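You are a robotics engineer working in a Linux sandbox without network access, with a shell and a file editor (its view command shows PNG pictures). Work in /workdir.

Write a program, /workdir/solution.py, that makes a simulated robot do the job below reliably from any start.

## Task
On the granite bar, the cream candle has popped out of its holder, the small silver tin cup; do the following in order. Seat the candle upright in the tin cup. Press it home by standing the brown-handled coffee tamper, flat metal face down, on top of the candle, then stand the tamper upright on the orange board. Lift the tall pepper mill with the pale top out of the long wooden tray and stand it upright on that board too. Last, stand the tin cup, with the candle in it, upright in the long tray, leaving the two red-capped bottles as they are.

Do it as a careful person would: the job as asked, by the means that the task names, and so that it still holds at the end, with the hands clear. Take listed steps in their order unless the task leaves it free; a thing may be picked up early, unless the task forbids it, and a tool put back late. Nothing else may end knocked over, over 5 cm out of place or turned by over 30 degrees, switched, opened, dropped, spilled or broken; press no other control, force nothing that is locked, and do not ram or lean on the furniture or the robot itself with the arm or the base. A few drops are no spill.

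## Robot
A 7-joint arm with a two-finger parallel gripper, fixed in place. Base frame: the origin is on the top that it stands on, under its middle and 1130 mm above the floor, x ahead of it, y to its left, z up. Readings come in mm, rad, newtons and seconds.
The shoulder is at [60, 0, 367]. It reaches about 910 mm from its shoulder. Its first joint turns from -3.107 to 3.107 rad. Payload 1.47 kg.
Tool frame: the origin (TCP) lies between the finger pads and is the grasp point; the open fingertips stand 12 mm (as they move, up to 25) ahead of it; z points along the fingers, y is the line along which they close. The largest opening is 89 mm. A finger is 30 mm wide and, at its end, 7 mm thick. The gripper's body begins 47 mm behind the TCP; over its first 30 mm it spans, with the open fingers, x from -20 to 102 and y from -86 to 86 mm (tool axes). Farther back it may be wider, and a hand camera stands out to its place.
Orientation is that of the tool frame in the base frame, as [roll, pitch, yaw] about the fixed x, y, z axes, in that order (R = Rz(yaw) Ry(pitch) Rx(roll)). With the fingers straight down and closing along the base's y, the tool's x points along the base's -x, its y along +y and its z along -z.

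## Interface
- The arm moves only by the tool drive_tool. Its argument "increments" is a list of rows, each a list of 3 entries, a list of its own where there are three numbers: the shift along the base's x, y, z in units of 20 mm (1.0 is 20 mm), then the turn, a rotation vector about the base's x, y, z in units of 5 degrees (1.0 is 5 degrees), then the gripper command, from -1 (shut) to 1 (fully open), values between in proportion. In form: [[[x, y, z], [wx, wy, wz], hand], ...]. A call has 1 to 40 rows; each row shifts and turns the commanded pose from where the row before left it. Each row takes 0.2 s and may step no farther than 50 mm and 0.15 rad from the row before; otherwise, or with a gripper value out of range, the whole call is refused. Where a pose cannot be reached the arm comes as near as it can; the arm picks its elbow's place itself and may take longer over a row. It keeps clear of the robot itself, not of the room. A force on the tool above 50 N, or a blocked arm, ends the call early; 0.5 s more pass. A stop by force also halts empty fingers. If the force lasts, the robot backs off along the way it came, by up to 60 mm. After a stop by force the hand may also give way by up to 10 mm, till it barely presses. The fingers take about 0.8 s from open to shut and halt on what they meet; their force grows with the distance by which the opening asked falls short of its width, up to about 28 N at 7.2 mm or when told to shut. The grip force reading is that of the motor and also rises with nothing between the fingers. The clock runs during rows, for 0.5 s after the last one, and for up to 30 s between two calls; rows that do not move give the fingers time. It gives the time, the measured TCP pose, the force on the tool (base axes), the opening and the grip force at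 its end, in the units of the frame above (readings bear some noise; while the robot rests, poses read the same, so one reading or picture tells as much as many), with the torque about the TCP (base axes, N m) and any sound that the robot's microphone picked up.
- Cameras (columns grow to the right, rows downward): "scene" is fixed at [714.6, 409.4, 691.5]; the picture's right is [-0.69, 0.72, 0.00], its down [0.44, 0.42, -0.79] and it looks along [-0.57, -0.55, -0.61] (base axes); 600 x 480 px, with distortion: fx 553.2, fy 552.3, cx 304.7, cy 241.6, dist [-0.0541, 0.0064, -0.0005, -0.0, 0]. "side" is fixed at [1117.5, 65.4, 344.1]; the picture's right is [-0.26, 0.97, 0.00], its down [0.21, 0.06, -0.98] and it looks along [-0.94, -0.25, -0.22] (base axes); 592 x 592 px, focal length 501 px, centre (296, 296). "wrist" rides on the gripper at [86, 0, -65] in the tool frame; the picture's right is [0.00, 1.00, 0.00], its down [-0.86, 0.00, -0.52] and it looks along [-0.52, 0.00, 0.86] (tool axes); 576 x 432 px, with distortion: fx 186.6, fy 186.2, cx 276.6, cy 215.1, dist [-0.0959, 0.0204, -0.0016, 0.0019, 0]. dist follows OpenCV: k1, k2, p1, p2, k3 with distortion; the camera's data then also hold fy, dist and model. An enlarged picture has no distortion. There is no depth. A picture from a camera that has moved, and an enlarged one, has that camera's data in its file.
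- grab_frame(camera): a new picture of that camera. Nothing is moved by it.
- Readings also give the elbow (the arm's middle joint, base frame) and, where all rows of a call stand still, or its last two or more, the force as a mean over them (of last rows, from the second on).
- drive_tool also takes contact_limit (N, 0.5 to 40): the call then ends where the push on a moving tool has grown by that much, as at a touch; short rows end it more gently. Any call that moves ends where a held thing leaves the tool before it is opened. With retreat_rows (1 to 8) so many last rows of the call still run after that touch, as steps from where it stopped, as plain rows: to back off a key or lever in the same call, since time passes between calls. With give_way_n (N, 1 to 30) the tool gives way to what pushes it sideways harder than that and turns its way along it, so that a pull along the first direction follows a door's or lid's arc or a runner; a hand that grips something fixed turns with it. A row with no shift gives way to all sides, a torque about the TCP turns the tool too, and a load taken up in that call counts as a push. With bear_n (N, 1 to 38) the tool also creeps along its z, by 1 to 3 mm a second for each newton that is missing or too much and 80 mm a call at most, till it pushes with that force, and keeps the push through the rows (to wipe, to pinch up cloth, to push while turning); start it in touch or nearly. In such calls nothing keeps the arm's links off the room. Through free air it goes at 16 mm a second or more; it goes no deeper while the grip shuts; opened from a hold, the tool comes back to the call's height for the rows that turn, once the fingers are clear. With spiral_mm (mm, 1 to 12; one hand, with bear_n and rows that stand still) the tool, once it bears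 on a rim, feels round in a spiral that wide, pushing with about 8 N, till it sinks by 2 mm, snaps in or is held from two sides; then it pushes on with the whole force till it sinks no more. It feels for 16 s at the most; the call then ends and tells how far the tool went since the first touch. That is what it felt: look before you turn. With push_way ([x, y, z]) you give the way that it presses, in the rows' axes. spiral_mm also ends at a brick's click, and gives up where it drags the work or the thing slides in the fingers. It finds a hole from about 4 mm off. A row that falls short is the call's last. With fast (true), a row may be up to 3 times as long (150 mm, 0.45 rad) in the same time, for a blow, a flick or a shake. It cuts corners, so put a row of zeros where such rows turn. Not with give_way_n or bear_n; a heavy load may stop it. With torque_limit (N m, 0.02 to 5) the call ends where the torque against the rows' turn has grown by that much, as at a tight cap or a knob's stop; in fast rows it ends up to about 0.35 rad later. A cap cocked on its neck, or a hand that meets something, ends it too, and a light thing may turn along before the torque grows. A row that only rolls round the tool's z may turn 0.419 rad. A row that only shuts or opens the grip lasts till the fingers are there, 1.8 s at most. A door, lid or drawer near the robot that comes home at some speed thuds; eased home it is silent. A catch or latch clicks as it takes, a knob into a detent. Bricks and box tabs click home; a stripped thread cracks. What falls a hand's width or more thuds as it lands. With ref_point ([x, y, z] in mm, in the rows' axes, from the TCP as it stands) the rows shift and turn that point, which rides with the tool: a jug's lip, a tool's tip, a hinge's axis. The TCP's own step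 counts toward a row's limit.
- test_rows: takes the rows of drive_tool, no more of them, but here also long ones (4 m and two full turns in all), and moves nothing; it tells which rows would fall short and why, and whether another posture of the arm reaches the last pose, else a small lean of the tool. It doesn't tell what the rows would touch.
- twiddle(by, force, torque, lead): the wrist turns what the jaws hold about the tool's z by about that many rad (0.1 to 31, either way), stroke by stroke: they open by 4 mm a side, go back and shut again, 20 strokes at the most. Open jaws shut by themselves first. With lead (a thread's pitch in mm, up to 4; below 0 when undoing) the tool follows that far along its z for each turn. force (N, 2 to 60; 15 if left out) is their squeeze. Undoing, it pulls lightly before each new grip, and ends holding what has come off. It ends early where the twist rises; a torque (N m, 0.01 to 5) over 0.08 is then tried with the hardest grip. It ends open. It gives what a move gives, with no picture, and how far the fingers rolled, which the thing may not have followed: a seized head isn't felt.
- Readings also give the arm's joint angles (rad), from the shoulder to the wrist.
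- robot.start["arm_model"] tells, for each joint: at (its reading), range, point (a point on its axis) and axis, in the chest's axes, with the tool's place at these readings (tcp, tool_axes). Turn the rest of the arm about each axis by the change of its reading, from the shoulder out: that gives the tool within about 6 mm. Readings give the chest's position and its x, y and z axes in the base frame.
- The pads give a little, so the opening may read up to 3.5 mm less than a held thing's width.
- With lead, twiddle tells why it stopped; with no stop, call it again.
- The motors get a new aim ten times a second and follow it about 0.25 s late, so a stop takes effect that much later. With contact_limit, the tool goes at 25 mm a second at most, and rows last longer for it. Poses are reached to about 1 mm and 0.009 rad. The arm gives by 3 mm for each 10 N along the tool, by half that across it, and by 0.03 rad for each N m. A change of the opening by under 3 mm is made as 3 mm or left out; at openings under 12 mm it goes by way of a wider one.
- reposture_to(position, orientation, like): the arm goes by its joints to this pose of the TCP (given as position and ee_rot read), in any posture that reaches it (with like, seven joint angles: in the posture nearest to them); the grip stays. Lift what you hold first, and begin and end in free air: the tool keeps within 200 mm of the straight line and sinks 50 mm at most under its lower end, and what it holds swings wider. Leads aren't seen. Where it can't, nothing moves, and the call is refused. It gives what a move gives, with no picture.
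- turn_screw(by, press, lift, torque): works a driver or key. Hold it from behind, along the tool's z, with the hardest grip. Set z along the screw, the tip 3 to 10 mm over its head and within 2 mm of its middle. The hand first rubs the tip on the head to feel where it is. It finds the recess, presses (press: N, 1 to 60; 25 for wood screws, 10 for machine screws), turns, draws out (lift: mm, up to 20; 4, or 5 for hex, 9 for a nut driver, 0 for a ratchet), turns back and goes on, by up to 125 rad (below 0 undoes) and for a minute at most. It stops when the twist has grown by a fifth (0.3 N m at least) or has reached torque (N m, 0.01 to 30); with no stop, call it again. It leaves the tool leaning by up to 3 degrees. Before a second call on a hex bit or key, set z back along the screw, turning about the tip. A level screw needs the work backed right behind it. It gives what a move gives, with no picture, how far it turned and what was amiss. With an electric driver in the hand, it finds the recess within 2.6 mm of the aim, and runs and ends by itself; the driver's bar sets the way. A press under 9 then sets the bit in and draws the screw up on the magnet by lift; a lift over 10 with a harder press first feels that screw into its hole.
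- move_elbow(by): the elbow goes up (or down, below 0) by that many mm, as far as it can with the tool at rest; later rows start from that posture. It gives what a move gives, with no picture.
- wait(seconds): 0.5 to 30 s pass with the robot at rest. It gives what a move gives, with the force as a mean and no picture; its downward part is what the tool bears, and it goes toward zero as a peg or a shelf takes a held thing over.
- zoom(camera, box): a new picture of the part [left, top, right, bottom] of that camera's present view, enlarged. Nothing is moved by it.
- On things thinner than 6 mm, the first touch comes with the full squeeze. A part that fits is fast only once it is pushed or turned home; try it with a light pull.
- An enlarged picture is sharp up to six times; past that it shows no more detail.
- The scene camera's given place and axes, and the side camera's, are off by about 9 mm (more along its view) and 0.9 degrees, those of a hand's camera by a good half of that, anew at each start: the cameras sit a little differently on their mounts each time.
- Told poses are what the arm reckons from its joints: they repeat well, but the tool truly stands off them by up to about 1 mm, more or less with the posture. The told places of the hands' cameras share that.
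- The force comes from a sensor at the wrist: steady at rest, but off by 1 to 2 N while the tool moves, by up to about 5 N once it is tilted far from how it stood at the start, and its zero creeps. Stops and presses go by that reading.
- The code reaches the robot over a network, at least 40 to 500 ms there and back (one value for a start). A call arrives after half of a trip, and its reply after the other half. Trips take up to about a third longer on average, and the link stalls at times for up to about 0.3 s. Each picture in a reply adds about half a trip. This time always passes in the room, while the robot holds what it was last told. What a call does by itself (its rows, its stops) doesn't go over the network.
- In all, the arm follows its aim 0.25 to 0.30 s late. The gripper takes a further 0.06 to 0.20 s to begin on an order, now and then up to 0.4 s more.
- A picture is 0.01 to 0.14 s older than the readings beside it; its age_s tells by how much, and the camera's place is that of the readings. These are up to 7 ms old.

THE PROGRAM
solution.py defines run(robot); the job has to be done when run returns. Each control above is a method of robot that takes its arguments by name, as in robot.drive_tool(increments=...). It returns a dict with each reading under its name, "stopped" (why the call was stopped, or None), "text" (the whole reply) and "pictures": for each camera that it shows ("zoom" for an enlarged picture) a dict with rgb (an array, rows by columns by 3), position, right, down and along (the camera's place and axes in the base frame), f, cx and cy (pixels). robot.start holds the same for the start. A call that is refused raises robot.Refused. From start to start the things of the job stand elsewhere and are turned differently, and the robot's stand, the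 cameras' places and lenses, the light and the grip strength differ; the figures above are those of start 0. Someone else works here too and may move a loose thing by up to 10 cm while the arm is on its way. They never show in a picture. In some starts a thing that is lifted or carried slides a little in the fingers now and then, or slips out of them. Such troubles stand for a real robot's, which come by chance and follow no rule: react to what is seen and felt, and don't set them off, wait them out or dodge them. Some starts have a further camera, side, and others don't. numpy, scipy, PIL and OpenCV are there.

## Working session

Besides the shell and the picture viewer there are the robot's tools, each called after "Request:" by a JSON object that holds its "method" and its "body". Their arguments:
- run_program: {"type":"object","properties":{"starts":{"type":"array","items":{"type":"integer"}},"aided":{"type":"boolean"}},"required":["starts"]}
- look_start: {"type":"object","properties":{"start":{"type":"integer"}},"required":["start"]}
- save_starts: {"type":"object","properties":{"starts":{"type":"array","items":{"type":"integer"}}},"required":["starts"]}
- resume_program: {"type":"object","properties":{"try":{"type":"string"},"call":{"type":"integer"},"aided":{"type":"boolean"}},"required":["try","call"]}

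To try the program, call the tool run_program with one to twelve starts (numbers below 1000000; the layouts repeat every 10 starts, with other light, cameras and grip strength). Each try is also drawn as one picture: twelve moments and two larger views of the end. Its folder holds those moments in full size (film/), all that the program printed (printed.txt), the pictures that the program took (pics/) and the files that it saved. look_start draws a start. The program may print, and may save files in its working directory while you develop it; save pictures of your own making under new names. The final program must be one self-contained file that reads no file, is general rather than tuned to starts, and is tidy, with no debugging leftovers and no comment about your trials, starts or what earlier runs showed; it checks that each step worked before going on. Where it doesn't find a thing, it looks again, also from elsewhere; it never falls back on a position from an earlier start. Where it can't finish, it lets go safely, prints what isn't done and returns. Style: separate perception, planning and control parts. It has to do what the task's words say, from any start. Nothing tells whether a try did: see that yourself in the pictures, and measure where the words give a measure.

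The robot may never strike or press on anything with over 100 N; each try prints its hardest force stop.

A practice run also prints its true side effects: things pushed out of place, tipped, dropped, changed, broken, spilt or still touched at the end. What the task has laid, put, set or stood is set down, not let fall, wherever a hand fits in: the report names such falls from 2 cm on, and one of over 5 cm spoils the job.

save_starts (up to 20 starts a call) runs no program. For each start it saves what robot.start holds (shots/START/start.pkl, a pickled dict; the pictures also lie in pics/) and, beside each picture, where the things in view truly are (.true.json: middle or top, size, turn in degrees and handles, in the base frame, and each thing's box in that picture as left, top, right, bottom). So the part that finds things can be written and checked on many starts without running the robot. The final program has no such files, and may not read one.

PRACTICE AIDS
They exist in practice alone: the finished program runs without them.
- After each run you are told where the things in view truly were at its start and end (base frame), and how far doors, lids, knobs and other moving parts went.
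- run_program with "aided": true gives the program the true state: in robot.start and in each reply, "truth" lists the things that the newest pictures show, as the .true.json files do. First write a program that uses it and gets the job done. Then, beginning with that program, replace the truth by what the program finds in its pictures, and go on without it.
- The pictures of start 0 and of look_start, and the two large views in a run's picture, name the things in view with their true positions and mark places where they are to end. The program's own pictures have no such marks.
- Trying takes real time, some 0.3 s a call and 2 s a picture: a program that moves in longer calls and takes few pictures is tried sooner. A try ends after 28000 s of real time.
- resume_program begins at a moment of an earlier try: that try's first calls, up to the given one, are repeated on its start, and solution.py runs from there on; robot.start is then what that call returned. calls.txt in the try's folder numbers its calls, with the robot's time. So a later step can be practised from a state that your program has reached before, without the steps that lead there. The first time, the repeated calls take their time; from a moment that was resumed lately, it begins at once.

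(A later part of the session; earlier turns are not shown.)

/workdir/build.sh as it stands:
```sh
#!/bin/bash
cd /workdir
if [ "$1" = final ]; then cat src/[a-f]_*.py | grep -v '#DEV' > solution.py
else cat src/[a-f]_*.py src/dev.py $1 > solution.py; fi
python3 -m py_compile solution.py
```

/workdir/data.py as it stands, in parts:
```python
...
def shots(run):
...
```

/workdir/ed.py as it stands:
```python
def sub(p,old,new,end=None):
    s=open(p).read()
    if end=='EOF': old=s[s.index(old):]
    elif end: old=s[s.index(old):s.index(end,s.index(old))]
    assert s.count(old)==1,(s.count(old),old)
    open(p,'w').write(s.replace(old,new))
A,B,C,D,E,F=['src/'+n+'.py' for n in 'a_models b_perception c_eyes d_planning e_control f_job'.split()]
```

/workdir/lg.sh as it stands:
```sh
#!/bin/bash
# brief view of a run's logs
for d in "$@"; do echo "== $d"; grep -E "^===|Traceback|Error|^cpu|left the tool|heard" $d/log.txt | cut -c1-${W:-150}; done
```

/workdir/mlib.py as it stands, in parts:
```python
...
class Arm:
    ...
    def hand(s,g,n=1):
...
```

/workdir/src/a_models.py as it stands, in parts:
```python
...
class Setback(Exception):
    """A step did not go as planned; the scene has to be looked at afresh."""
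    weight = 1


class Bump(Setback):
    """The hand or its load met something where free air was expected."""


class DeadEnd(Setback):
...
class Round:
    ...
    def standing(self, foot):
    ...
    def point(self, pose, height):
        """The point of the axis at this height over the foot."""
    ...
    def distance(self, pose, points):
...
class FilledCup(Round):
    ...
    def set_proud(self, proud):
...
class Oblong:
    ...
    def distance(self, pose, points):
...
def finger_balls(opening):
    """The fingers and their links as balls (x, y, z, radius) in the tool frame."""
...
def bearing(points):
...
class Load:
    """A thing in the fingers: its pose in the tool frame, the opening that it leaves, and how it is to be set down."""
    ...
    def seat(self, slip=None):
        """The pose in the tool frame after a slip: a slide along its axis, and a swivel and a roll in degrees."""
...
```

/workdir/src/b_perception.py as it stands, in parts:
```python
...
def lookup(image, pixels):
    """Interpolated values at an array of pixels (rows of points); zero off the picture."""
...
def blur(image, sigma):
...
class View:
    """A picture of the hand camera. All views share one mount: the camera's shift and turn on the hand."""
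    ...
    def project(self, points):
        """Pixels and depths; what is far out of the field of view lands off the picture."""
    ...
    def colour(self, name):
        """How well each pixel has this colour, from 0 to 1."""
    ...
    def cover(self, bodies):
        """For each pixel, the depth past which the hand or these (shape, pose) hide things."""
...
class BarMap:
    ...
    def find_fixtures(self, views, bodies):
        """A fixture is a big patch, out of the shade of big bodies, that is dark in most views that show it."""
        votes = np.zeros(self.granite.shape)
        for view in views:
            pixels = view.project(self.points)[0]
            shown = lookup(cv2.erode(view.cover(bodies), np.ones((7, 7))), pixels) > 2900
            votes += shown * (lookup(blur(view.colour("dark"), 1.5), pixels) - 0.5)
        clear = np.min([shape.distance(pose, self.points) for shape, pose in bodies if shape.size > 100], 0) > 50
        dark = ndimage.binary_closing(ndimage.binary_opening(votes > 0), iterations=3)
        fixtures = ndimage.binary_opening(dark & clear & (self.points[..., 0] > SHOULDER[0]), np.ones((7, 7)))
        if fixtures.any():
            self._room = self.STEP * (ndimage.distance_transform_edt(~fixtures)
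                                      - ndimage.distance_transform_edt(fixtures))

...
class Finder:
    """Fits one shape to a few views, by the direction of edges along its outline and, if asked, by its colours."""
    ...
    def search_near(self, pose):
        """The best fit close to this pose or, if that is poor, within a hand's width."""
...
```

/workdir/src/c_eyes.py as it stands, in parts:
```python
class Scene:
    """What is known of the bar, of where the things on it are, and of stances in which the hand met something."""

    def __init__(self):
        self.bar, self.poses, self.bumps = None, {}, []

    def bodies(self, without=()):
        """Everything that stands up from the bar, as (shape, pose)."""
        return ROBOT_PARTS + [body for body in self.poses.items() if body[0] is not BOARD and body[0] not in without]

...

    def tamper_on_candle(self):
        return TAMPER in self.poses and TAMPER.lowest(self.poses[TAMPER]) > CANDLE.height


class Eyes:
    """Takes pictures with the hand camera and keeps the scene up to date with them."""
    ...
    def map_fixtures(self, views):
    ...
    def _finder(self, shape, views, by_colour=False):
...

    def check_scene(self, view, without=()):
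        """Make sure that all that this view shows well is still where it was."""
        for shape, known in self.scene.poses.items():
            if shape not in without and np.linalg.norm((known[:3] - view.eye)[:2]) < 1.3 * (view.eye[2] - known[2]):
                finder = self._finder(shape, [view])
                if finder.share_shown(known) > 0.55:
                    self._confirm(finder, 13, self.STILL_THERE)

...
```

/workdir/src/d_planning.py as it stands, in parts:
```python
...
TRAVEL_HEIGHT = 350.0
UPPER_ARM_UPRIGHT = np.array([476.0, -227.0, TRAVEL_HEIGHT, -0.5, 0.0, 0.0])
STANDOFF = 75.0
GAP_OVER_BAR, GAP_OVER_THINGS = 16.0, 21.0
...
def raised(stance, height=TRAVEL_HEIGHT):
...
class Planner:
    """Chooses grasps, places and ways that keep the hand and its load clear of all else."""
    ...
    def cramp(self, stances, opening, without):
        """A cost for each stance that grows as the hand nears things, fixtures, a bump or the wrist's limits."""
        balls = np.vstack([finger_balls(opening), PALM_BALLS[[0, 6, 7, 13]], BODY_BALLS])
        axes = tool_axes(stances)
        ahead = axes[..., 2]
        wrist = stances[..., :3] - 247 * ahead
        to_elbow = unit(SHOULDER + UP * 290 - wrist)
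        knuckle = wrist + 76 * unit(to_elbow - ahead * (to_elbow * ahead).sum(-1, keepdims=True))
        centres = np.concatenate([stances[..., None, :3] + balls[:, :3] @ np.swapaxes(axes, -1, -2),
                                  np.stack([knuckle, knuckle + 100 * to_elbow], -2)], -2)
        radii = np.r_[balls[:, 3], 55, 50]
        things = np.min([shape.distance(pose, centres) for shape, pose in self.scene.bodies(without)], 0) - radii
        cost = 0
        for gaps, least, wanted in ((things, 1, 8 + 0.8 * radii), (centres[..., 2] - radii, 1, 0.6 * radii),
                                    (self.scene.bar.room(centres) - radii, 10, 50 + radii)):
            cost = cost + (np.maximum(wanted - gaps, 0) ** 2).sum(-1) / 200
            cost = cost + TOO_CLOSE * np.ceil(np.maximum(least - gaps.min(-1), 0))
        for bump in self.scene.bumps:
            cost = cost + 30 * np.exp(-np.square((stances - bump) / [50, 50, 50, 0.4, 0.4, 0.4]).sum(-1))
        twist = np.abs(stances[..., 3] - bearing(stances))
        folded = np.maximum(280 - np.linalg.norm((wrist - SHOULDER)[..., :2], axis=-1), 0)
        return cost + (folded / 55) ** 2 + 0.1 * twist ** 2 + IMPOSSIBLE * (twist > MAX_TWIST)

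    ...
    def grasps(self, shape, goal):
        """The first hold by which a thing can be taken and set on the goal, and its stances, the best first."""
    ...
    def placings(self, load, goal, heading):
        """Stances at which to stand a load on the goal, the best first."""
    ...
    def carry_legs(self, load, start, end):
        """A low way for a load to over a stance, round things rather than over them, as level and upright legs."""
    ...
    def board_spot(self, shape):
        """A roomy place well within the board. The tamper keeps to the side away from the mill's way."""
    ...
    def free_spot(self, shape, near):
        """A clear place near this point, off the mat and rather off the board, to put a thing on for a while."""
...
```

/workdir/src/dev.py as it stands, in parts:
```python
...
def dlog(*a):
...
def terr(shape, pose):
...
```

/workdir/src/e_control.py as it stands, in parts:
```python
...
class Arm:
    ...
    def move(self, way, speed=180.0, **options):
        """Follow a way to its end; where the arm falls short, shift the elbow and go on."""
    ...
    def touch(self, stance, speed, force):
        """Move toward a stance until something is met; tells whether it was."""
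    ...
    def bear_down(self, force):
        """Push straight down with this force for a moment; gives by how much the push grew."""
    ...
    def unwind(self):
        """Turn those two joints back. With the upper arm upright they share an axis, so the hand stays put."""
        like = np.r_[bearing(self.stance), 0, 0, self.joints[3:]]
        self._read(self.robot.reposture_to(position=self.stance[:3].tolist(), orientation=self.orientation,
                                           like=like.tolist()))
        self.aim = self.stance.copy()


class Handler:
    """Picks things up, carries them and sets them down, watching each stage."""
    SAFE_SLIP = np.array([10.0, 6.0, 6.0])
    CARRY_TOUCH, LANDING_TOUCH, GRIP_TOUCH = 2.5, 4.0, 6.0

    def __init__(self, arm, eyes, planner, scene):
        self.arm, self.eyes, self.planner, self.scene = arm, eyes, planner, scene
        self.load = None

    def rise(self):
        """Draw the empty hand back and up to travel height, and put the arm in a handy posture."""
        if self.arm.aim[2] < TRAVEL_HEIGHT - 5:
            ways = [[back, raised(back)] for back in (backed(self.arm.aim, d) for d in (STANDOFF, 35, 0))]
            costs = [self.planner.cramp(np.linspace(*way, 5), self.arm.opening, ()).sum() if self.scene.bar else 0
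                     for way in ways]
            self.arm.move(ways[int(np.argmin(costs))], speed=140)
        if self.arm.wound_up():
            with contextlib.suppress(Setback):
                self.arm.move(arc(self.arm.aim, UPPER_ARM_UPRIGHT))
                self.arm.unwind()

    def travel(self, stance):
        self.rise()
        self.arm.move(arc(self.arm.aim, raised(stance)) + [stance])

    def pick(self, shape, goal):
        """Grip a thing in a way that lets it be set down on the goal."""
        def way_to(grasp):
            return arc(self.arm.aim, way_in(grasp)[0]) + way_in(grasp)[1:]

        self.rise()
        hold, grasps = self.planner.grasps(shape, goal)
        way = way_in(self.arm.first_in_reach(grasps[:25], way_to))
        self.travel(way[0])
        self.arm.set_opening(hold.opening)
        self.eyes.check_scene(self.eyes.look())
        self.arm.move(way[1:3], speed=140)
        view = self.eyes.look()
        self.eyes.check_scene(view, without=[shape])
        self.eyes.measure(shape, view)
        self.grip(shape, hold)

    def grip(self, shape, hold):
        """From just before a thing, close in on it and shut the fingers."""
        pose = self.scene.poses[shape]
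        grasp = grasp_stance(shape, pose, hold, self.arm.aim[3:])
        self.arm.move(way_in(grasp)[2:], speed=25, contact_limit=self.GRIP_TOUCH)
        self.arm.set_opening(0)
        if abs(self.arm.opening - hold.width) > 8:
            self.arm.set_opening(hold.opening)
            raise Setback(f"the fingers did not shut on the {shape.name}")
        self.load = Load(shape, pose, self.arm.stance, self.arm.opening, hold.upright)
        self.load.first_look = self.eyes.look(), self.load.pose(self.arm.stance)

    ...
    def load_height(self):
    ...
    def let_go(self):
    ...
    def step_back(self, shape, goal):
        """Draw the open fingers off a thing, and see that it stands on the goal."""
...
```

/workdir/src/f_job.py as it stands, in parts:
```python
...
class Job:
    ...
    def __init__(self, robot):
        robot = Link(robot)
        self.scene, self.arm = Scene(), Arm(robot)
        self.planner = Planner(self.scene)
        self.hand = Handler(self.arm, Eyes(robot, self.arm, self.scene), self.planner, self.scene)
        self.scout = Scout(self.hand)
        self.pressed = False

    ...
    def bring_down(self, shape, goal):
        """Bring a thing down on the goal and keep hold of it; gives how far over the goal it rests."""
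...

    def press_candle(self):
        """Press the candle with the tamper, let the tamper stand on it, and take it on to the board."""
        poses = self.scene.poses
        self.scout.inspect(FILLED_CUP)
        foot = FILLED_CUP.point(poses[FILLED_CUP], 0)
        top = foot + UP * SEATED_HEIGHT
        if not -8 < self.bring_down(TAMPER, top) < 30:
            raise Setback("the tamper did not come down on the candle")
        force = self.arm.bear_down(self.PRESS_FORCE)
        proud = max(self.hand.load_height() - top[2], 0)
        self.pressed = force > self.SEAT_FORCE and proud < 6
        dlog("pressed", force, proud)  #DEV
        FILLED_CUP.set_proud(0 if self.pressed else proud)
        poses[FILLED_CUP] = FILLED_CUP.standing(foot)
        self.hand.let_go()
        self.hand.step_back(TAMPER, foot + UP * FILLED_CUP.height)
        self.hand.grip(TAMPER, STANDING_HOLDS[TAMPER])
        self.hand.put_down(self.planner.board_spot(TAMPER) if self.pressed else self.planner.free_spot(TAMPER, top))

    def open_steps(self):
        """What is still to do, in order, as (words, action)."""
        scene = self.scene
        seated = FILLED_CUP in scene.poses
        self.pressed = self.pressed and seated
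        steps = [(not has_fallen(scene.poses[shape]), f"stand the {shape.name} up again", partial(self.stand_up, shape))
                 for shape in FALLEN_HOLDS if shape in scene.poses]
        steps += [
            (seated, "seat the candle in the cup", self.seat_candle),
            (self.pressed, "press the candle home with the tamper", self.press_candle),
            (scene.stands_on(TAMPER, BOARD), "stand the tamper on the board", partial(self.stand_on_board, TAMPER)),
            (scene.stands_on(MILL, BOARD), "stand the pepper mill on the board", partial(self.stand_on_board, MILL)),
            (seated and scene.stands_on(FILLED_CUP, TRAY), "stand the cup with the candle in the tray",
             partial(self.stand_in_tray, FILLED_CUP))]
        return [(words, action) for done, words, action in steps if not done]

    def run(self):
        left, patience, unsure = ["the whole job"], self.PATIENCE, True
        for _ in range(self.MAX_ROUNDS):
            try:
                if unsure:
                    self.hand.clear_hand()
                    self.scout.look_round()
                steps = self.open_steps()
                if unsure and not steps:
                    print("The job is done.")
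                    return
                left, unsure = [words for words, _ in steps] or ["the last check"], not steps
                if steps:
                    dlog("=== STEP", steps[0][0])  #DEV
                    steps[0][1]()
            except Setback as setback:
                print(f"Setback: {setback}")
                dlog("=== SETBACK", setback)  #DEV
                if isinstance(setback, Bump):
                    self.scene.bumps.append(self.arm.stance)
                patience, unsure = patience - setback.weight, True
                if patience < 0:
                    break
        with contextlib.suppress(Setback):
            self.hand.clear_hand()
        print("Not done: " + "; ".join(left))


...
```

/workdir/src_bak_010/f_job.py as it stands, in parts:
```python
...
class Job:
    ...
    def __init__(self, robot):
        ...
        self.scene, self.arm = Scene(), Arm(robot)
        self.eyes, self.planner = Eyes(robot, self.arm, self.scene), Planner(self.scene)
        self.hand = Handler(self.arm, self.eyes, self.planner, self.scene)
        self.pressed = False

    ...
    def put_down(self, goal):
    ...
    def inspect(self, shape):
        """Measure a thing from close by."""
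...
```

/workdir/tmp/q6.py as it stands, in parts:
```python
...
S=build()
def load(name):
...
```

```bash
cd /workdir && python3 - <<'EOF'
from ed import *
sub(B,'''        """A fixture is a big patch, out of the shade''','''        """A fixture is a big patch, out of the shade of known bodies, that is dark in most views that show it."""
        votes = np.zeros(self.granite.shape)
        for view in views:
            pixels = view.project(self.points)[0]
            shown = lookup(cv2.erode(view.cover(bodies), np.ones((7, 7))), pixels) > 2900
            votes += shown * (lookup(blur(view.colour("dark"), 1.5), pixels) - 0.5)
        dark = ndimage.binary_closing(blur(votes, 1.5) > 0, iterations=3) & (self.points[..., 0] > SHOULDER[0])
        for shape, pose in bodies:
            dark &= shape.distance(pose, self.points) > min(shape.size / 2, 50)
        fixtures = ndimage.binary_opening(dark, np.ones((7, 7)))
''',end='        if fixtures.any():')
sub(A,'''    """A step did not go as planned; the scene has to be looked at afresh."""
    weight = 1
''','''    """A step did not go as planned; the scene has to be looked at afresh."""
    weight = 1  # how much patience it uses up
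    deterrence = 4  # how much the stance in which it came about is shunned from then on
''')
sub(A,'''where free air was expected."""
''','''where free air was expected."""
    deterrence = 30
''')
sub(C,'and of stances in which the hand met something.','and of stances in which something went wrong.')
sub(C,'self.bar, self.poses, self.bumps = None, {}, []','self.bar, self.poses, self.mishaps = None, {}, []')
sub(D,'''        for bump in self.scene.bumps:
            cost = cost + 30 * np.exp(-np.square((stances - bump) / [50, 50, 50, 0.4, 0.4, 0.4]).sum(-1))
''','''        for mishap, deterrence in self.scene.mishaps:
            cost = cost + deterrence * np.exp(-np.square((stances - mishap) / [50, 50, 200, 0.4, 0.4, 0.4]).sum(-1))
''')
sub(D,'things, fixtures, a bump or','things, fixtures, a mishap or')
sub(F,'''                if isinstance(setback, Bump):
                    self.scene.bumps.append(self.arm.stance)
''','''                self.scene.mishaps.append((self.arm.stance, setback.deterrence))
''')
sub(D,'UPPER_ARM_UPRIGHT = np.array([476.0, -227.0, TRAVEL_HEIGHT, -0.5, 0.0, 0.0])\n','UNWINDING_STANCE = np.array([429.0, -201.0, 380.0, -0.5, 0.0, 0.0])  # the upper arm is all but upright\n')
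sub(E,'arc(self.arm.aim, UPPER_ARM_UPRIGHT)','arc(self.arm.aim, UNWINDING_STANCE)')
sub(E,'''With the upper arm upright they share an axis, so the hand stays put."""
        like = np.r_[bearing(self.stance), 0, 0, self.joints[3:]]
''','''The more upright the upper arm is, the less the hand strays."""
        ahead = bearing(self.stance)
        like = np.r_[ahead, self.joints[1] * np.cos(self.joints[0] - ahead), 0, self.joints[3:]]
''')
sub(E,'''        self.arm.move(arc(self.arm.aim, raised(stance)) + [stance])
''','''        self.arm.move(arc(self.arm.aim, raised(stance)))
        if stance[2] < TRAVEL_HEIGHT:
            self._descend([stance])

    def _descend(self, way):
        """Go down among the things with the empty hand, slowly enough to stop at a light touch."""
        self.arm.move(way, speed=70, contact_limit=self.EMPTY_TOUCH)
''')
sub(E,'''        self.arm.move(way[1:3], speed=140)
''','''        self._descend(way[1:3])
''')
sub(E,'LANDING_TOUCH, GRIP_TOUCH =','LANDING_TOUCH, EMPTY_TOUCH =')
sub(E,'contact_limit=self.GRIP_TOUCH','contact_limit=self.EMPTY_TOUCH')
EOF
./build.sh; cat > tmp/q10.py <<'EOF'
import sys; sys.path.insert(0,'/workdir/tmp')
from q7 import *
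def one(name):
    eyes,vs,k=load(name); sc=eyes.scene; P=sc.poses; ref=round((P[S.TRAY][1]+480)/50)*50+335
    eyes.map_fixtures(vs); pl=S.Planner(sc); P.pop(S.CANDLE); P[S.FILLED_CUP]=S.FILLED_CUP.standing(S.CUP.point(P.pop(S.CUP),0))
    goal=S.FILLED_CUP.point(P[S.FILLED_CUP],74); out=[name]; p0=P[S.TAMPER].copy()
    for d in ((0,0),(0,6),(-40,0),(-80,0),(40,0),(80,10),(100,30),(0,-30)):
        P[S.TAMPER]=p0+np.r_[d,0,0,0,0]
        try:
            hold,g=pl.grasps(S.TAMPER,goal); ld=S.Load(S.TAMPER,P[S.TAMPER],g[0],hold.width,True)
            legs=pl.carry_legs(ld,g[0],pl.placings(ld,goal,g[0][3])[0]); out.append('%d%s'%(len(g),np.round(np.degrees(g[0][[3,5]])).astype(int)))
        except S.Setback as e: out.append(str(e)[9:22])
    return ' '.join(out)
if __name__=='__main__':
    from multiprocessing import Pool
    with Pool(2) as p: print('\n'.join(p.map(one,[os.path.basename(f)[:-4] for f in sorted(glob.glob('tmp/sv/*.pkl')) if f[-5] in '59'],1)))
EOF
python3 tmp/q10.py; grep -h "^grasps" runs/012_start2[59]/log.txt
```

```text
010_start15 36[-75  40] 19[-75  40] 18[-75  50] 12[ 90 -60] 57[-90  40] 62[-60  40] 50[-45  40] 80[-75  30]
011_start5 34[-75  40] 19[-75  50] 18[-75  50] 13[ 90 -60] 57[-90  40] 62[-60  40] 50[-45  40] 80[-75  30]
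012_start25 37[-75  40] 17[-75  40] 18[-75  50] 13[ 90 -60] 55[-90  40] 62[-60  40] 50[-45  40] 80[-75  30]
012_start29 37[-75  40] 21[-75  40] 16[-75  50] 8[ 75 -60] 67[-75  40] 80[-45  40] 80[-30  40] 80[-75  30]
016_start25 38[-75  40] 17[-75  40] 18[-75  50] 12[ 90 -60] 55[-75  40] 73[-60  40] 64[-45  40] 80[-75  30]
grasps [(1.7, [-15.0, 0.0, 0.0]), (1.7, [-0.0, 0.0, 0.0]), (1.7, [-30.0, 0.0, 0.0])]
grasps [(6.4, [-75.0, 0.0, 30.0]), (7.1, [-75.0, 0.0, 40.0]), (8.3, [90.0, 0.0, -50.0])]
grasps [(0.7, [15.0, 0.0, 0.0]), (0.8, [30.0, 0.0, 0.0]), (0.8, [0.0, 0.0, 0.0])]
grasps [(0.1, [-30.0, 0.0, 0.0]), (0.2, [-45.0, 0.0, 0.0]), (0.2, [30.0, 0.0, 0.0])]
grasps [(1.8, [30.0, 0.0, 10.0]), (1.8, [15.0, 0.0, 10.0]), (1.9, [-0.0, 0.0, 10.0])]
grasps [(3.1, [-0.0, 0.0, 20.0]), (3.1, [-15.0, 0.0, 20.0]), (3.1, [15.0, 0.0, 20.0])]
grasps [(12.7, [-0.0, 0.0, 20.0]), (12.8, [-15.0, 0.0, 20.0]), (12.8, [15.0, 0.0, 20.0])]
grasps [(5.2, [-75.0, 0.0, 30.0]), (5.7, [-75.0, 0.0, 40.0]), (7.2, [-60.0, 0.0, 30.0])]
grasps [(3.4, [-0.0, 0.0, 30.0]), (3.5, [-15.0, 0.0, 30.0]), (3.7, [-30.0, 0.0, 30.0])]
grasps [(0.2, [-30.0, 0.0, 0.0]), (0.2, [30.0, 0.0, 0.0]), (0.2, [-45.0, 0.0, 0.0])]
grasps [(4.6, [15.0, 0.0, 30.0]), (4.7, [0.0, 0.0, 30.0]), (4.8, [-15.0, 0.0, 30.0])]
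```

Request:
{"method": "run_program", "body": {"starts": [25,29,22,31,24], "aided": true}}

```text
start 25: the program ran to its end; ended at 567 s after 241 calls; force stops 0; side effects: none; picture: runs/018_start25/film.png
truly, at the start (base frame, mm): candle middle [455.0, -35.0, 35.0], turned 132.0 degrees; tin cup middle [347.0, -58.0, 25.0], turned 41.0 degrees; tamper middle [380.0, 380.0, 43.0], turned -55.0 degrees; orange board middle [282.0, 175.0, 2.0], turned 83.0 degrees; pepper pot middle [271.0, -300.0, 136.0], turned 90.0 degrees; wooden tray middle [270.0, -380.0, 31.0], turned 90.0 degrees; microwave power dial middle [398.0, 421.0, 212.0], turned to 180.0 degrees (shut 0.0, open 180.0); microwave timer dial middle [398.0, 421.0, 106.0], turned to -0.0 degrees (shut 0.0, open 300.0); microwave door middle [159.0, 448.0, 154.0], turned to 0.0 degrees (shut 0.0, open 100.0); dark plate middle [125.0, 590.0, 303.0], turned 90.0 degrees
truly, at the end (base frame, mm): candle middle [272.0, -296.0, 52.0], turned 131.0 degrees; tin cup middle [271.0, -296.0, 38.0], turned 40.0 degrees; tamper middle [225.0, 219.0, 47.0], turned 9.0 degrees; orange board middle [282.0, 175.0, 2.0], turned 83.0 degrees; pepper pot middle [337.0, 167.0, 128.0], turned 90.0 degrees; wooden tray middle [270.0, -382.0, 31.0], turned 90.0 degrees; microwave power dial middle [398.0, 421.0, 212.0], turned to 180.0 degrees (shut 0.0, open 180.0); microwave timer dial middle [398.0, 421.0, 106.0], turned to -0.0 degrees (shut 0.0, open 300.0); microwave door middle [159.0, 448.0, 154.0], turned to 0.0 degrees (shut 0.0, open 100.0); rice packet middle [173.0, 590.0, 384.0], turned 0.0 degrees; dark plate middle [125.0, 590.0, 303.0], turned 90.0 degrees; salt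 packet middle [90.0, 590.0, 384.0], turned 0.0 degrees
truly, parts that move: microwave power dial turns from 0 (shut) to 180 (open) degrees: 180 at the start, 180 to 180 on the way, 180 at the end; microwave timer dial turns from 0 (shut) to 300 (open) degrees: -0 at the start, -0 to -0 on the way, -0 at the end; microwave door turns from 0 (shut) to 100 (open) degrees: 0 at the start, 0 to 0 on the way, 0 at the end; bottle cooler right lid slides from 0 (shut) to 470 (open) mm: 0 at the start, 0 to 0 on the way, 0 at the end; bottle cooler left lid slides from 0 (shut) to 470 (open) mm: 460 at the start, 460 to 460 on the way, 460 at the end; microwave turntable turns from 0 (shut) to 90 (open) degrees: 0 at the start, 0 to 0 on the way, 0 at the end
Setback: the cup with the candle is not where it was
The job is done.

start 29: the program ran to its end; ended at 437 s after 194 calls; force stops 0; side effects: none; picture: runs/018_start29/film.png
truly, at the start (base frame, mm): candle middle [417.0, -36.0, 35.0], turned -32.0 degrees; tin cup middle [273.0, -3.0, 25.0], turned -9.0 degrees; tamper middle [400.0, 431.0, 43.0], turned 30.0 degrees; orange board middle [284.0, 197.0, 2.0], turned 111.0 degrees; pepper pot middle [271.0, -250.0, 136.0], turned 90.0 degrees; wooden tray middle [270.0, -330.0, 31.0], turned 90.0 degrees; vinegar bottle middle [271.0, -345.0, 130.0], turned -105.0 degrees; vinegar bottle middle [271.0, -425.0, 130.0], turned -143.0 degrees; straw mat middle [301.0, -318.0, 2.0], its own corners [[403.0, -553.0, 2.0], [401.0, -96.0, 2.0], [204.0, -87.0, 2.0], [206.0, -544.0, 2.0]], 100% lying open
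truly, at the end (base frame, mm): candle middle [273.0, -244.0, 51.0], turned -17.0 degrees; tin cup middle [273.0, -244.0, 38.0], turned 6.0 degrees; tamper middle [358.0, 262.0, 47.0], turned 60.0 degrees; orange board middle [284.0, 197.0, 2.0], turned 111.0 degrees; pepper pot middle [263.0, 191.0, 128.0], turned 90.0 degrees; wooden tray middle [270.0, -331.0, 31.0], turned 90.0 degrees; microwave power dial middle [398.0, 471.0, 212.0], turned to 180.0 degrees (shut 0.0, open 180.0); microwave timer dial middle [398.0, 471.0, 106.0], turned to -0.0 degrees (shut 0.0, open 300.0); microwave door middle [159.0, 498.0, 154.0], turned to 0.0 degrees (shut 0.0, open 100.0); rice packet middle [173.0, 640.0, 384.0], turned 0.0 degrees; dark plate middle [125.0, 640.0, 303.0], turned 90.0 degrees; salt packet middle [90.0, 640.0, 384.0], turned 0.0 degrees
truly, parts that move: microwave power dial turns from 0 (shut) to 180 (open) degrees: 180 at the start, 180 to 180 on the way, 180 at the end; microwave timer dial turns from 0 (shut) to 300 (open) degrees: -0 at the start, -0 to -0 on the way, -0 at the end; microwave door turns from 0 (shut) to 100 (open) degrees: 0 at the start, 0 to 0 on the way, 0 at the end; bottle cooler right lid slides from 0 (shut) to 470 (open) mm: 0 at the start, 0 to 0 on the way, 0 at the end; bottle cooler left lid slides from 0 (shut) to 470 (open) mm: 460 at the start, 460 to 460 on the way, 460 at the end; microwave turntable turns from 0 (shut) to 90 (open) degrees: 0 at the start, 0 to 0 on the way, 0 at the end
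The job is done.

start 22: the program ran to its end; ended at 410 s after 204 calls; force stops 0; side effects: none; picture: runs/018_start22/film.png
truly, at the start (base frame, mm): candle middle [442.0, -283.0, 35.0], turned -21.0 degrees; tin cup middle [108.0, -209.0, 25.0], turned 178.0 degrees; tamper middle [377.0, 188.0, 43.0], turned -125.0 degrees; orange board middle [340.0, -10.0, 2.0], turned 90.0 degrees; pepper pot middle [271.0, -400.0, 136.0], turned 90.0 degrees; wooden tray middle [270.0, -480.0, 31.0], turned 90.0 degrees; vinegar bottle middle [271.0, -495.0, 130.0], turned -105.0 degrees; vinegar bottle middle [271.0, -575.0, 130.0], turned -143.0 degrees; straw mat middle [301.0, -468.0, 2.0], its own corners [[403.0, -703.0, 2.0], [401.0, -246.0, 2.0], [204.0, -237.0, 2.0], [206.0, -694.0, 2.0]], 100% lying open
truly, at the end (base frame, mm): candle middle [273.0, -396.0, 52.0], turned 54.0 degrees; tin cup middle [273.0, -396.0, 38.0], turned -107.0 degrees; tamper middle [431.0, 24.0, 47.0], turned -125.0 degrees; orange board middle [340.0, -10.0, 2.0], turned 90.0 degrees; pepper pot middle [315.0, -11.0, 128.0], turned 90.0 degrees; wooden tray middle [270.0, -482.0, 31.0], turned 90.0 degrees; microwave power dial middle [398.0, 321.0, 212.0], turned to 180.0 degrees (shut 0.0, open 180.0); microwave timer dial middle [398.0, 321.0, 106.0], turned to -0.0 degrees (shut 0.0, open 300.0); microwave door middle [159.0, 348.0, 154.0], turned to 0.0 degrees (shut 0.0, open 100.0); tea box middle [365.0, 500.0, 375.0], turned 10.0 degrees; rice packet middle [173.0, 490.0, 384.0], turned 0.0 degrees; dark plate middle [125.0, 490.0, 303.0], turned 90.0 degrees; salt packet middle [90.0, 490.0, 384.0], turned 0.0 degrees
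truly, parts that move: microwave power dial turns from 0 (shut) to 180 (open) degrees: 180 at the start, 180 to 180 on the way, 180 at the end; microwave timer dial turns from 0 (shut) to 300 (open) degrees: -0 at the start, -0 to -0 on the way, -0 at the end; microwave door turns from 0 (shut) to 100 (open) degrees: 0 at the start, 0 to 0 on the way, 0 at the end; bottle cooler left lid slides from 0 (shut) to 470 (open) mm: 460 at the start, 460 to 460 on the way, 460 at the end; bottle cooler right lid slides from 0 (shut) to 470 (open) mm: 0 at the start, 0 to 0 on the way, 0 at the end; microwave turntable turns from 0 (shut) to 90 (open) degrees: 0 at the start, 0 to 0 on the way, 0 at the end
The job is done.

start 31: the program ran to its end; ended at 475 s after 196 calls; force stops 0; side effects: none; picture: runs/018_start31/film.png
truly, at the start (base frame, mm): candle middle [466.0, -248.0, 35.0], turned 126.0 degrees; tin cup middle [118.0, -263.0, 25.0], turned 137.0 degrees; tamper middle [418.0, 211.0, 43.0], turned 102.0 degrees; orange board middle [294.0, 11.0, 2.0], turned -71.0 degrees; pepper pot middle [271.0, -400.0, 136.0], turned 90.0 degrees; wooden tray middle [270.0, -480.0, 31.0], turned 90.0 degrees; microwave power dial middle [398.0, 321.0, 212.0], turned to 180.0 degrees (shut 0.0, open 180.0); microwave timer dial middle [398.0, 321.0, 106.0], turned to -0.0 degrees (shut 0.0, open 300.0)
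truly, at the end (base frame, mm): candle middle [272.0, -395.0, 52.0], turned -174.0 degrees; tin cup middle [271.0, -395.0, 38.0], turned -163.0 degrees; tamper middle [369.0, 77.0, 47.0], turned 101.0 degrees; orange board middle [294.0, 11.0, 2.0], turned -71.0 degrees; pepper pot middle [265.0, 2.0, 128.0], turned 105.0 degrees; wooden tray middle [271.0, -482.0, 31.0], turned 90.0 degrees; microwave power dial middle [398.0, 321.0, 212.0], turned to 180.0 degrees (shut 0.0, open 180.0); microwave timer dial middle [398.0, 321.0, 106.0], turned to -0.0 degrees (shut 0.0, open 300.0); microwave door middle [159.0, 348.0, 154.0], turned to 0.0 degrees (shut 0.0, open 100.0); tea box middle [365.0, 500.0, 375.0], turned 10.0 degrees; rice packet middle [173.0, 490.0, 384.0], turned 0.0 degrees; dark plate middle [125.0, 490.0, 303.0], turned 90.0 degrees; salt packet middle [90.0, 490.0, 384.0], turned 0.0 degrees
truly, parts that move: microwave power dial turns from 0 (shut) to 180 (open) degrees: 180 at the start, 180 to 180 on the way, 180 at the end; microwave timer dial turns from 0 (shut) to 300 (open) degrees: -0 at the start, -0 to -0 on the way, -0 at the end; microwave door turns from 0 (shut) to 100 (open) degrees: 0 at the start, 0 to 0 on the way, 0 at the end; bottle cooler left lid slides from 0 (shut) to 470 (open) mm: 460 at the start, 460 to 460 on the way, 460 at the end; bottle cooler right lid slides from 0 (shut) to 470 (open) mm: 0 at the start, 0 to 0 on the way, 0 at the end; microwave turntable turns from 0 (shut) to 90 (open) degrees: 0 at the start, 0 to 0 on the way, 0 at the end
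The job is done.

start 24: the program ran to its end; ended at 440 s after 198 calls; force stops 0; side effects: none; picture: runs/018_start24/film.png
truly, at the start (base frame, mm): candle middle [462.0, -231.0, 35.0], turned -142.0 degrees; tin cup middle [123.0, -215.0, 25.0], turned -8.0 degrees; tamper middle [439.0, 240.0, 43.0], turned 75.0 degrees; orange board middle [310.0, 10.0, 2.0], turned -61.0 degrees; pepper pot middle [271.0, -400.0, 136.0], turned 90.0 degrees; wooden tray middle [270.0, -480.0, 31.0], turned 90.0 degrees; vinegar bottle middle [271.0, -495.0, 130.0], turned -105.0 degrees; vinegar bottle middle [271.0, -575.0, 130.0], turned -143.0 degrees; straw mat middle [301.0, -468.0, 2.0], its own corners [[403.0, -703.0, 2.0], [401.0, -246.0, 2.0], [204.0, -237.0, 2.0], [206.0, -694.0, 2.0]], 100% lying open; napkin dispenser middle [290.0, -825.0, 75.0], turned 0.0 degrees
truly, at the end (base frame, mm): candle middle [274.0, -395.0, 51.0], turned -82.0 degrees; tin cup middle [274.0, -395.0, 38.0], turned 53.0 degrees; tamper middle [374.0, 84.0, 47.0], turned 74.0 degrees; orange board middle [310.0, 10.0, 2.0], turned -61.0 degrees; pepper pot middle [273.0, -12.0, 128.0], turned 90.0 degrees; wooden tray middle [270.0, -482.0, 31.0], turned 90.0 degrees; microwave power dial middle [399.0, 320.0, 212.0], turned to 180.0 degrees (shut 0.0, open 180.0); microwave timer dial middle [399.0, 320.0, 106.0], turned to -0.0 degrees (shut 0.0, open 300.0); microwave door middle [159.0, 348.0, 154.0], turned to 0.0 degrees (shut 0.0, open 100.0); tea box middle [365.0, 500.0, 375.0], turned 10.0 degrees; rice packet middle [173.0, 490.0, 384.0], turned 0.0 degrees; dark plate middle [125.0, 490.0, 303.0], turned 90.0 degrees; salt packet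 middle [90.0, 490.0, 384.0], turned 0.0 degrees
truly, parts that move: microwave power dial turns from 0 (shut) to 180 (open) degrees: 180 at the start, 180 to 180 on the way, 180 at the end; microwave timer dial turns from 0 (shut) to 300 (open) degrees: -0 at the start, -0 to -0 on the way, -0 at the end; microwave door turns from 0 (shut) to 100 (open) degrees: 0 at the start, 0 to 0 on the way, 0 at the end; bottle cooler right lid slides from 0 (shut) to 470 (open) mm: 0 at the start, 0 to 0 on the way, 0 at the end; bottle cooler left lid slides from 0 (shut) to 470 (open) mm: 460 at the start, 460 to 460 on the way, 460 at the end; microwave turntable turns from 0 (shut) to 90 (open) degrees: 0 at the start, 0 to 0 on the way, 0 at the end
The job is done.
```

```bash
cd /workdir && python3 - <<'EOF'
import pickle,numpy as np,glob
for run in sorted(glob.glob('runs/018_*')):
    rec=pickle.load(open(run+'/rec.pkl','rb'))
    for n,(name,kw,rep,t) in enumerate(rec):
        if name=='reposture_to': print(run,n,rec[n-1][2]['joint angles'][:3],'->',rep if isinstance(rep,str) else rep['joint angles'][:3])
EOF
grep -B9 -A3 "SETBACK" runs/018_start25/log.txt | cut -c1-150; W=100 ./lg.sh runs/018_start25; grep -h "^proud\|^press" runs/018_*/log.txt | tr '\n' ';'; grep -h refit runs/018_*/log.txt | awk '{n=$2; for(i=2;i<=NF;i++) if($i ~ /^[0-9]/){print $i, n; break}}' | sort -n | head -8 | tr '\n' ';'
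```

```text
runs/018_start22 63 [1.623, 0.333, -2.241] -> [-0.67, -0.195, 0.161]
runs/018_start31 4 [-2.639, 0.328, 2.258] -> [-0.309, -0.201, -0.175]
load tamper [-0.04 -0.38 -0.6 ] 0.78 ERR [-0.1 -0.4  0.1]
 #76 move_e 0 {'by': 150} t 217.8 [381.8, 330.5, 83.9] F [0.0, 0.2, -3.1] w 39.2 21.9 ['out of reach, approached as far as the arm can: row 1']
 #77 drive_ 13 {'contact_limit': 2.5} t 224.6 [371.6, 188.7, 83.9] F [-0.1, 0.1, -3.2] w 39.2 21.7 
      T tamper [373.0, 186.0, 59.0] 0
load tamper [ 0.55 -0.36 -0.48] 0.82 ERR [ 0.1  0.  -0.6]
 #79 drive_ 14 {'contact_limit': 2.5} t 232.6 [355.5, 25.7, 90.2] F [0.0, 0.2, -3.4] w 39.2 21.2 
      T tamper [356.0, 23.0, 65.0] 0
load tamper [ 0.34 -0.12  0.06] 0.72 ERR [ 0.6 -0.2 -0.1]
  refit cup with the candle 0.27 1.09 ERR [1.2 0.7 0.3]
=== SETBACK the cup with the candle is not where it was
 #81 drive_ 1  t 234.3 [355.5, 25.8, 90.0] F [-0.02, 0.1, -3.4] w 39.2 21.8 
load tamper [0.13 0.46 0.29] 0.72 ERR [ 0.8 -0.3 -0.1]
placings 2.34 [-8.53 -0.32 40.62]
== runs/018_start25
=== STEP seat the candle in the cup
=== STEP press the candle home with the tamper
=== SETBACK the cup with the candle is not where it was
=== STEP press the candle home with the tamper
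=== STEP stand the pepper mill on the board
=== STEP stand the cup with the candle in the tray
cpu 106.22
proud 8.16;pressed 22.37 0;proud 11.2;pressed 14.69 0;proud 13.51;pressed 13.91 0;proud 9.44;pressed 20.72 0;proud 14.72;pressed 17.37 0;0.27 cup;0.39 cup;0.42 cup;0.42 cup;0.43 cup;0.44 bottle;0.44 cup;0.45 bottle;
```

```bash
cd /workdir && python3 - <<'EOF'
import pickle,numpy as np,glob
for run in sorted(glob.glob('runs/01[1268]_*')):
    rec=pickle.load(open(run+'/rec.pkl','rb'))
    for n,(name,kw,rep,t) in enumerate(rec):
        if kw.get('bear_n')==25:
            f=lambda r:r.get('mean force',r['ft_force'])[2]
            z=[x[3]['candle']['centre'][2] for x in rec[n:n+25]]
            print(run[5:],f(rec[n-1][2]),f(rep),rep['ft_force'][2],round(rec[n-1][2]['position'][2]-rep['position'][2],1),min(z),end=' | ')
EOF
```

```text
011_start0 -3.4 16.18 19.3 11.5 39.0 | 011_start2 -3.1 9.34 10.0 28.0 39.0 | 011_start2 -3.2 20.0 21.3 1.1 39.0 | 011_start3 -3.0 13.4 21.6 18.3 39.0 | 011_start4 -3.7 14.79 20.5 14.3 39.0 | 011_start5 -2.3 14.63 22.0 15.6 39.0 | 011_start6 -4.6 16.55 19.0 10.8 39.0 | 011_start8 0.5 22.71 23.2 2.0 39.0 | 012_start20 -3.8 15.94 21.6 12.4 39.0 | 012_start21 -3.4 14.69 19.4 16.4 39.0 | 012_start22 -3.2 20.01 20.5 0.4 39.0 | 012_start24 -3.4 13.18 15.5 17.4 39.0 | 012_start25 -2.9 9.86 5.9 31.5 39.0 | 012_start26 -3.0 14.92 19.4 14.3 39.0 | 012_start28 0.0 14.63 25.9 27.3 39.0 | 012_start29 -4.7 15.86 21.7 12.3 39.0 | 012_start3 -3.2 13.99 21.2 15.9 40.0 | 016_start22 -3.4 20.36 23.3 0.4 39.0 | 016_start24 -3.4 11.59 7.0 23.7 39.0 | 016_start31 -2.5 14.77 22.1 16.1 39.0 | 018_start22 0.0 22.37 24.5 2.3 39.0 | 018_start24 -3.4 11.29 7.3 23.0 39.0 | 018_start25 -3.1 10.81 3.8 27.3 39.0 | 018_start29 -3.5 17.22 23.6 10.4 39.0 | 018_start31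 -2.7 14.67 19.8 15.4 40.0 | 
```

```bash
cd /workdir && cat > tmp/q11.py <<'EOF'
import sys; sys.path.insert(0,'/workdir/tmp')
from q6 import *
import data
def proud(view,foot,others):
    sc=[]
    for p in range(-3,22,3):
        S.FILLED_CUP.set_proud(p); sc.append(S.Finder(S.FILLED_CUP,[view],others,False).search_near(S.FILLED_CUP.standing(foot)).score)
    return -3+3*int(np.argmax(sc)),max(sc),sc[1]
def one(name):
    c=pickle.load(open('/workdir/tmp/sv/%s.pkl'%name,'rb')); out=[name]
    for s in data.shots('/workdir/runs/'+name):
        T=s['truth']
        if s['kind']!='zoom' or 'candle' not in T: continue
        cup,can,tam=(np.array(T[k]['centre']) for k in('tin cup','candle','tamper'))
        r=s['reading']; tcp=np.array(r['position'])
        if np.linalg.norm((cup-can)[:2])>10 or np.linalg.norm((cup-tam)[:2])<30 or np.linalg.norm((cup-tcp)[:2])>60: continue
        R=S.Rotation.from_euler('xyz',r['ee_rot']).as_matrix(); b=np.vstack([S.finger_balls(r['grip_width']),S.PALM_BALLS]); b[:,:3]=tcp+b[:,:3]@R.T
        v=S.View(s['pic'],c['mount'],b); p=proud(v,cup-[0,0,25.3],S.ROBOT_PARTS)
        out.append('true %d est %d (%.2f/%.2f) z%d'%(can[2]-cup[2]-14,*p,tcp[2]))
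    return ' | '.join(out)
if __name__=='__main__':
    from multiprocessing import Pool
    with Pool(2) as p: print('\n'.join(p.map(one,[os.path.basename(f)[:-4] for f in sorted(glob.glob('tmp/sv/01[126]*.pkl'))],1)))
EOF
timeout 570 python3 tmp/q11.py | sed 's/true //g; s/ est /→/g'
```

```text
011_start0 | 11→9 (0.59/0.54) z164 | 11→3 (0.71/0.66) z219 | 11→3 (0.72/0.67) z219 | 0→0 (0.64/0.64) z114 | -1→0 (0.71/0.71) z137
011_start1
011_start2 | 11→12 (0.64/0.59) z166 | 11→12 (0.74/0.52) z218 | 11→12 (0.75/0.54) z220 | 0→0 (0.71/0.71) z220 | 0→0 (0.62/0.62) z114 | 0→0 (0.74/0.74) z137
011_start3 | 17→18 (0.62/0.58) z172 | 17→18 (0.76/0.51) z218 | 0→0 (0.65/0.65) z114 | 0→0 (0.56/0.56) z117 | 0→0 (0.74/0.74) z117 | -1→0 (0.83/0.83) z140
011_start4 | 13→12 (0.64/0.60) z168 | 13→15 (0.75/0.50) z219
011_start5 | 15→15 (0.73/0.58) z175 | 15→15 (0.75/0.59) z148 | 0→0 (0.67/0.67) z117 | 0→0 (0.79/0.79) z141
011_start6 | 9→-3 (0.70/0.68) z349 | 0→3 (0.38/0.36) z109 | 0→0 (0.49/0.49) z131
011_start7 | 8→9 (0.72/0.51) z171 | 8→9 (0.72/0.59) z149
011_start8 | 6→6 (0.76/0.62) z167 | 6→6 (0.76/0.64) z217 | 0→0 (0.72/0.72) z117
012_start20 | 13→12 (0.61/0.57) z167 | 13→15 (0.75/0.56) z218 | 0→0 (0.67/0.67) z114 | -1→0 (0.74/0.74) z136
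012_start21 | 13→12 (0.64/0.42) z171 | 13→12 (0.71/0.50) z219 | 0→0 (0.70/0.70) z117 | -1→0 (0.80/0.80) z140
012_start22 | 7→6 (0.58/0.55) z163 | 7→6 (0.75/0.65) z219 | 0→0 (0.58/0.58) z114 | 0→0 (0.70/0.70) z137
012_start24 | 12→12 (0.69/0.61) z167 | 12→12 (0.80/0.57) z220 | 12→12 (0.81/0.57) z220 | 0→0 (0.66/0.66) z114 | -1→0 (0.72/0.72) z135
012_start25 | 13→12 (0.76/0.58) z172 | 13→12 (0.78/0.62) z148 | 13→12 (0.77/0.62) z149 | 0→0 (0.74/0.74) z117 | 0→0 (0.81/0.81) z140
012_start26 | 14→15 (0.66/0.58) z169 | 14→18 (0.78/0.67) z350 | 0→0 (0.59/0.59) z114 | -1→0 (0.67/0.67) z137
012_start28 | 9→9 (0.75/0.61) z167 | 9→9 (0.76/0.59) z219 | 0→0 (0.74/0.74) z117 | -1→0 (0.80/0.80) z141
012_start29 | 12→12 (0.65/0.55) z166 | 12→12 (0.75/0.62) z348 | 12→12 (0.74/0.62) z349 | 0→0 (0.48/0.48) z109 | 0→0 (0.55/0.55) z130
012_start3 | 16→15 (0.56/0.53) z170 | 16→15 (0.76/0.51) z218 | 1→0 (0.60/0.60) z114 | 0→0 (0.70/0.70) z137
016_start22 | 8→9 (0.63/0.56) z166 | 8→9 (0.75/0.62) z220 | 0→0 (0.59/0.59) z113 | 0→0 (0.70/0.70) z135
016_start24 | 12→12 (0.70/0.60) z169 | 12→12 (0.80/0.57) z220 | 0→0 (0.68/0.68) z114 | -1→0 (0.78/0.78) z136
016_start25 | 13→12 (0.77/0.52) z175 | 13→12 (0.77/0.61) z148 | 13→12 (0.78/0.62) z150 | 13→12 (0.79/0.61) z149 | 13→12 (0.78/0.60) z149 | 13→12 (0.79/0.62) z150 | 13→12 (0.79/0.61) z149 | 13→12 (0.79/0.62) z150 | 13→12 (0.77/0.61) z149 | 13→12 (0.77/0.60) z150 | 13→12 (0.79/0.62) z149 | 13→12 (0.78/0.60) z150 | 13→12 (0.78/0.61) z150 | 13→12 (0.79/0.61) z150 | 13→12 (0.78/0.61) z150 | 13→12 (0.78/0.62) z149
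016_start31 | 16→15 (0.72/0.53) z175 | 16→15 (0.76/0.45) z218 | 0→0 (0.71/0.71) z118 | 0→0 (0.80/0.80) z141
```

```bash
cd /workdir && sed -n '/def press_candle/,/def open_steps/p' src/f_job.py && python3 - <<'EOF'
from ed import *
sub(C,'''    def tamper_on_candle(self):''','''    def note_candle(self, foot, proud):
        """The cup stands on this spot, with the candle this far over its seat."""
        FILLED_CUP.set_proud(proud)
        self.poses[FILLED_CUP] = FILLED_CUP.standing(foot)

    def tamper_on_candle(self):''')
sub(C,'''    def check_scene(self, view''','''    def gauge_candle(self, close):
        """How far the candle stands proud of its seat, by an enlarged view."""
        def score(proud):
            self.scene.note_candle(foot, proud)
            fit = self._finder(FILLED_CUP, [close]).search_near(self.scene.poses[FILLED_CUP])
            return fit.score - 0.04 * (proud > 0)

        foot = FILLED_CUP.point(self.scene.poses[FILLED_CUP], 0)
        dlog("gauge", *[score(p) for p in (0, 9, 15)])  #DEV
        best = max((0, 9, 15), key=score)
        self.scene.note_candle(foot, best)
        return best

    def check_scene(self, view''')
sub(F,'''        self.planner = Planner(self.scene)
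        self.hand = Handler(self.arm, Eyes(robot, self.arm, self.scene), self.planner, self.scene)
''','''        self.eyes, self.planner = Eyes(robot, self.arm, self.scene), Planner(self.scene)
        self.hand = Handler(self.arm, self.eyes, self.planner, self.scene)
''')
sub(F,'''    def press_candle(self):''','''    def press_candle(self):
        """Press the candle with the tamper, let the tamper stand on it, take it to the board, and see the result."""
        self.scout.inspect(FILLED_CUP)
        foot = FILLED_CUP.point(self.scene.poses[FILLED_CUP], 0)
        top = foot + UP * SEATED_HEIGHT
        if not -8 < self.bring_down(TAMPER, top) < 30:
            raise Setback("the tamper did not come down on the candle")
        force = self.arm.bear_down(self.PRESS_FORCE)
        proud = max(self.hand.load_height() - top[2], 0)
        dlog("pressed", force, proud)  #DEV
        self.pressed = force > self.SEAT_FORCE and proud < 6
        self.scene.note_candle(foot, 0 if self.pressed else proud)
        self.hand.let_go()
        self.hand.step_back(TAMPER, foot + UP * FILLED_CUP.height)
        self.hand.grip(TAMPER, STANDING_HOLDS[TAMPER])
        self.hand.put_down(self.planner.board_spot(TAMPER) if self.pressed else self.planner.free_spot(TAMPER, top))
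        if not self.pressed or self.eyes.gauge_candle(self.scout.inspect(FILLED_CUP)) > 0:
            self.pressed = False
            raise Setback("the candle is not home yet")

''',end='    def open_steps(self):')
EOF
./build.sh final; awk 'length>120' solution.py; grep -c "dlog\|terr(" solution.py
```

```text
    def press_candle(self):
        """Press the candle with the tamper, let the tamper stand on it, and take it on to the board."""
        poses = self.scene.poses
        self.scout.inspect(FILLED_CUP)
        foot = FILLED_CUP.point(poses[FILLED_CUP], 0)
        top = foot + UP * SEATED_HEIGHT
        if not -8 < self.bring_down(TAMPER, top) < 30:
            raise Setback("the tamper did not come down on the candle")
        force = self.arm.bear_down(self.PRESS_FORCE)
        proud = max(self.hand.load_height() - top[2], 0)
        self.pressed = force > self.SEAT_FORCE and proud < 6
        dlog("pressed", force, proud)  #DEV
        FILLED_CUP.set_proud(0 if self.pressed else proud)
        poses[FILLED_CUP] = FILLED_CUP.standing(foot)
        self.hand.let_go()
        self.hand.step_back(TAMPER, foot + UP * FILLED_CUP.height)
        self.hand.grip(TAMPER, STANDING_HOLDS[TAMPER])
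        self.hand.put_down(self.planner.board_spot(TAMPER) if self.pressed else self.planner.free_spot(TAMPER, top))

    def open_steps(self):
0
```

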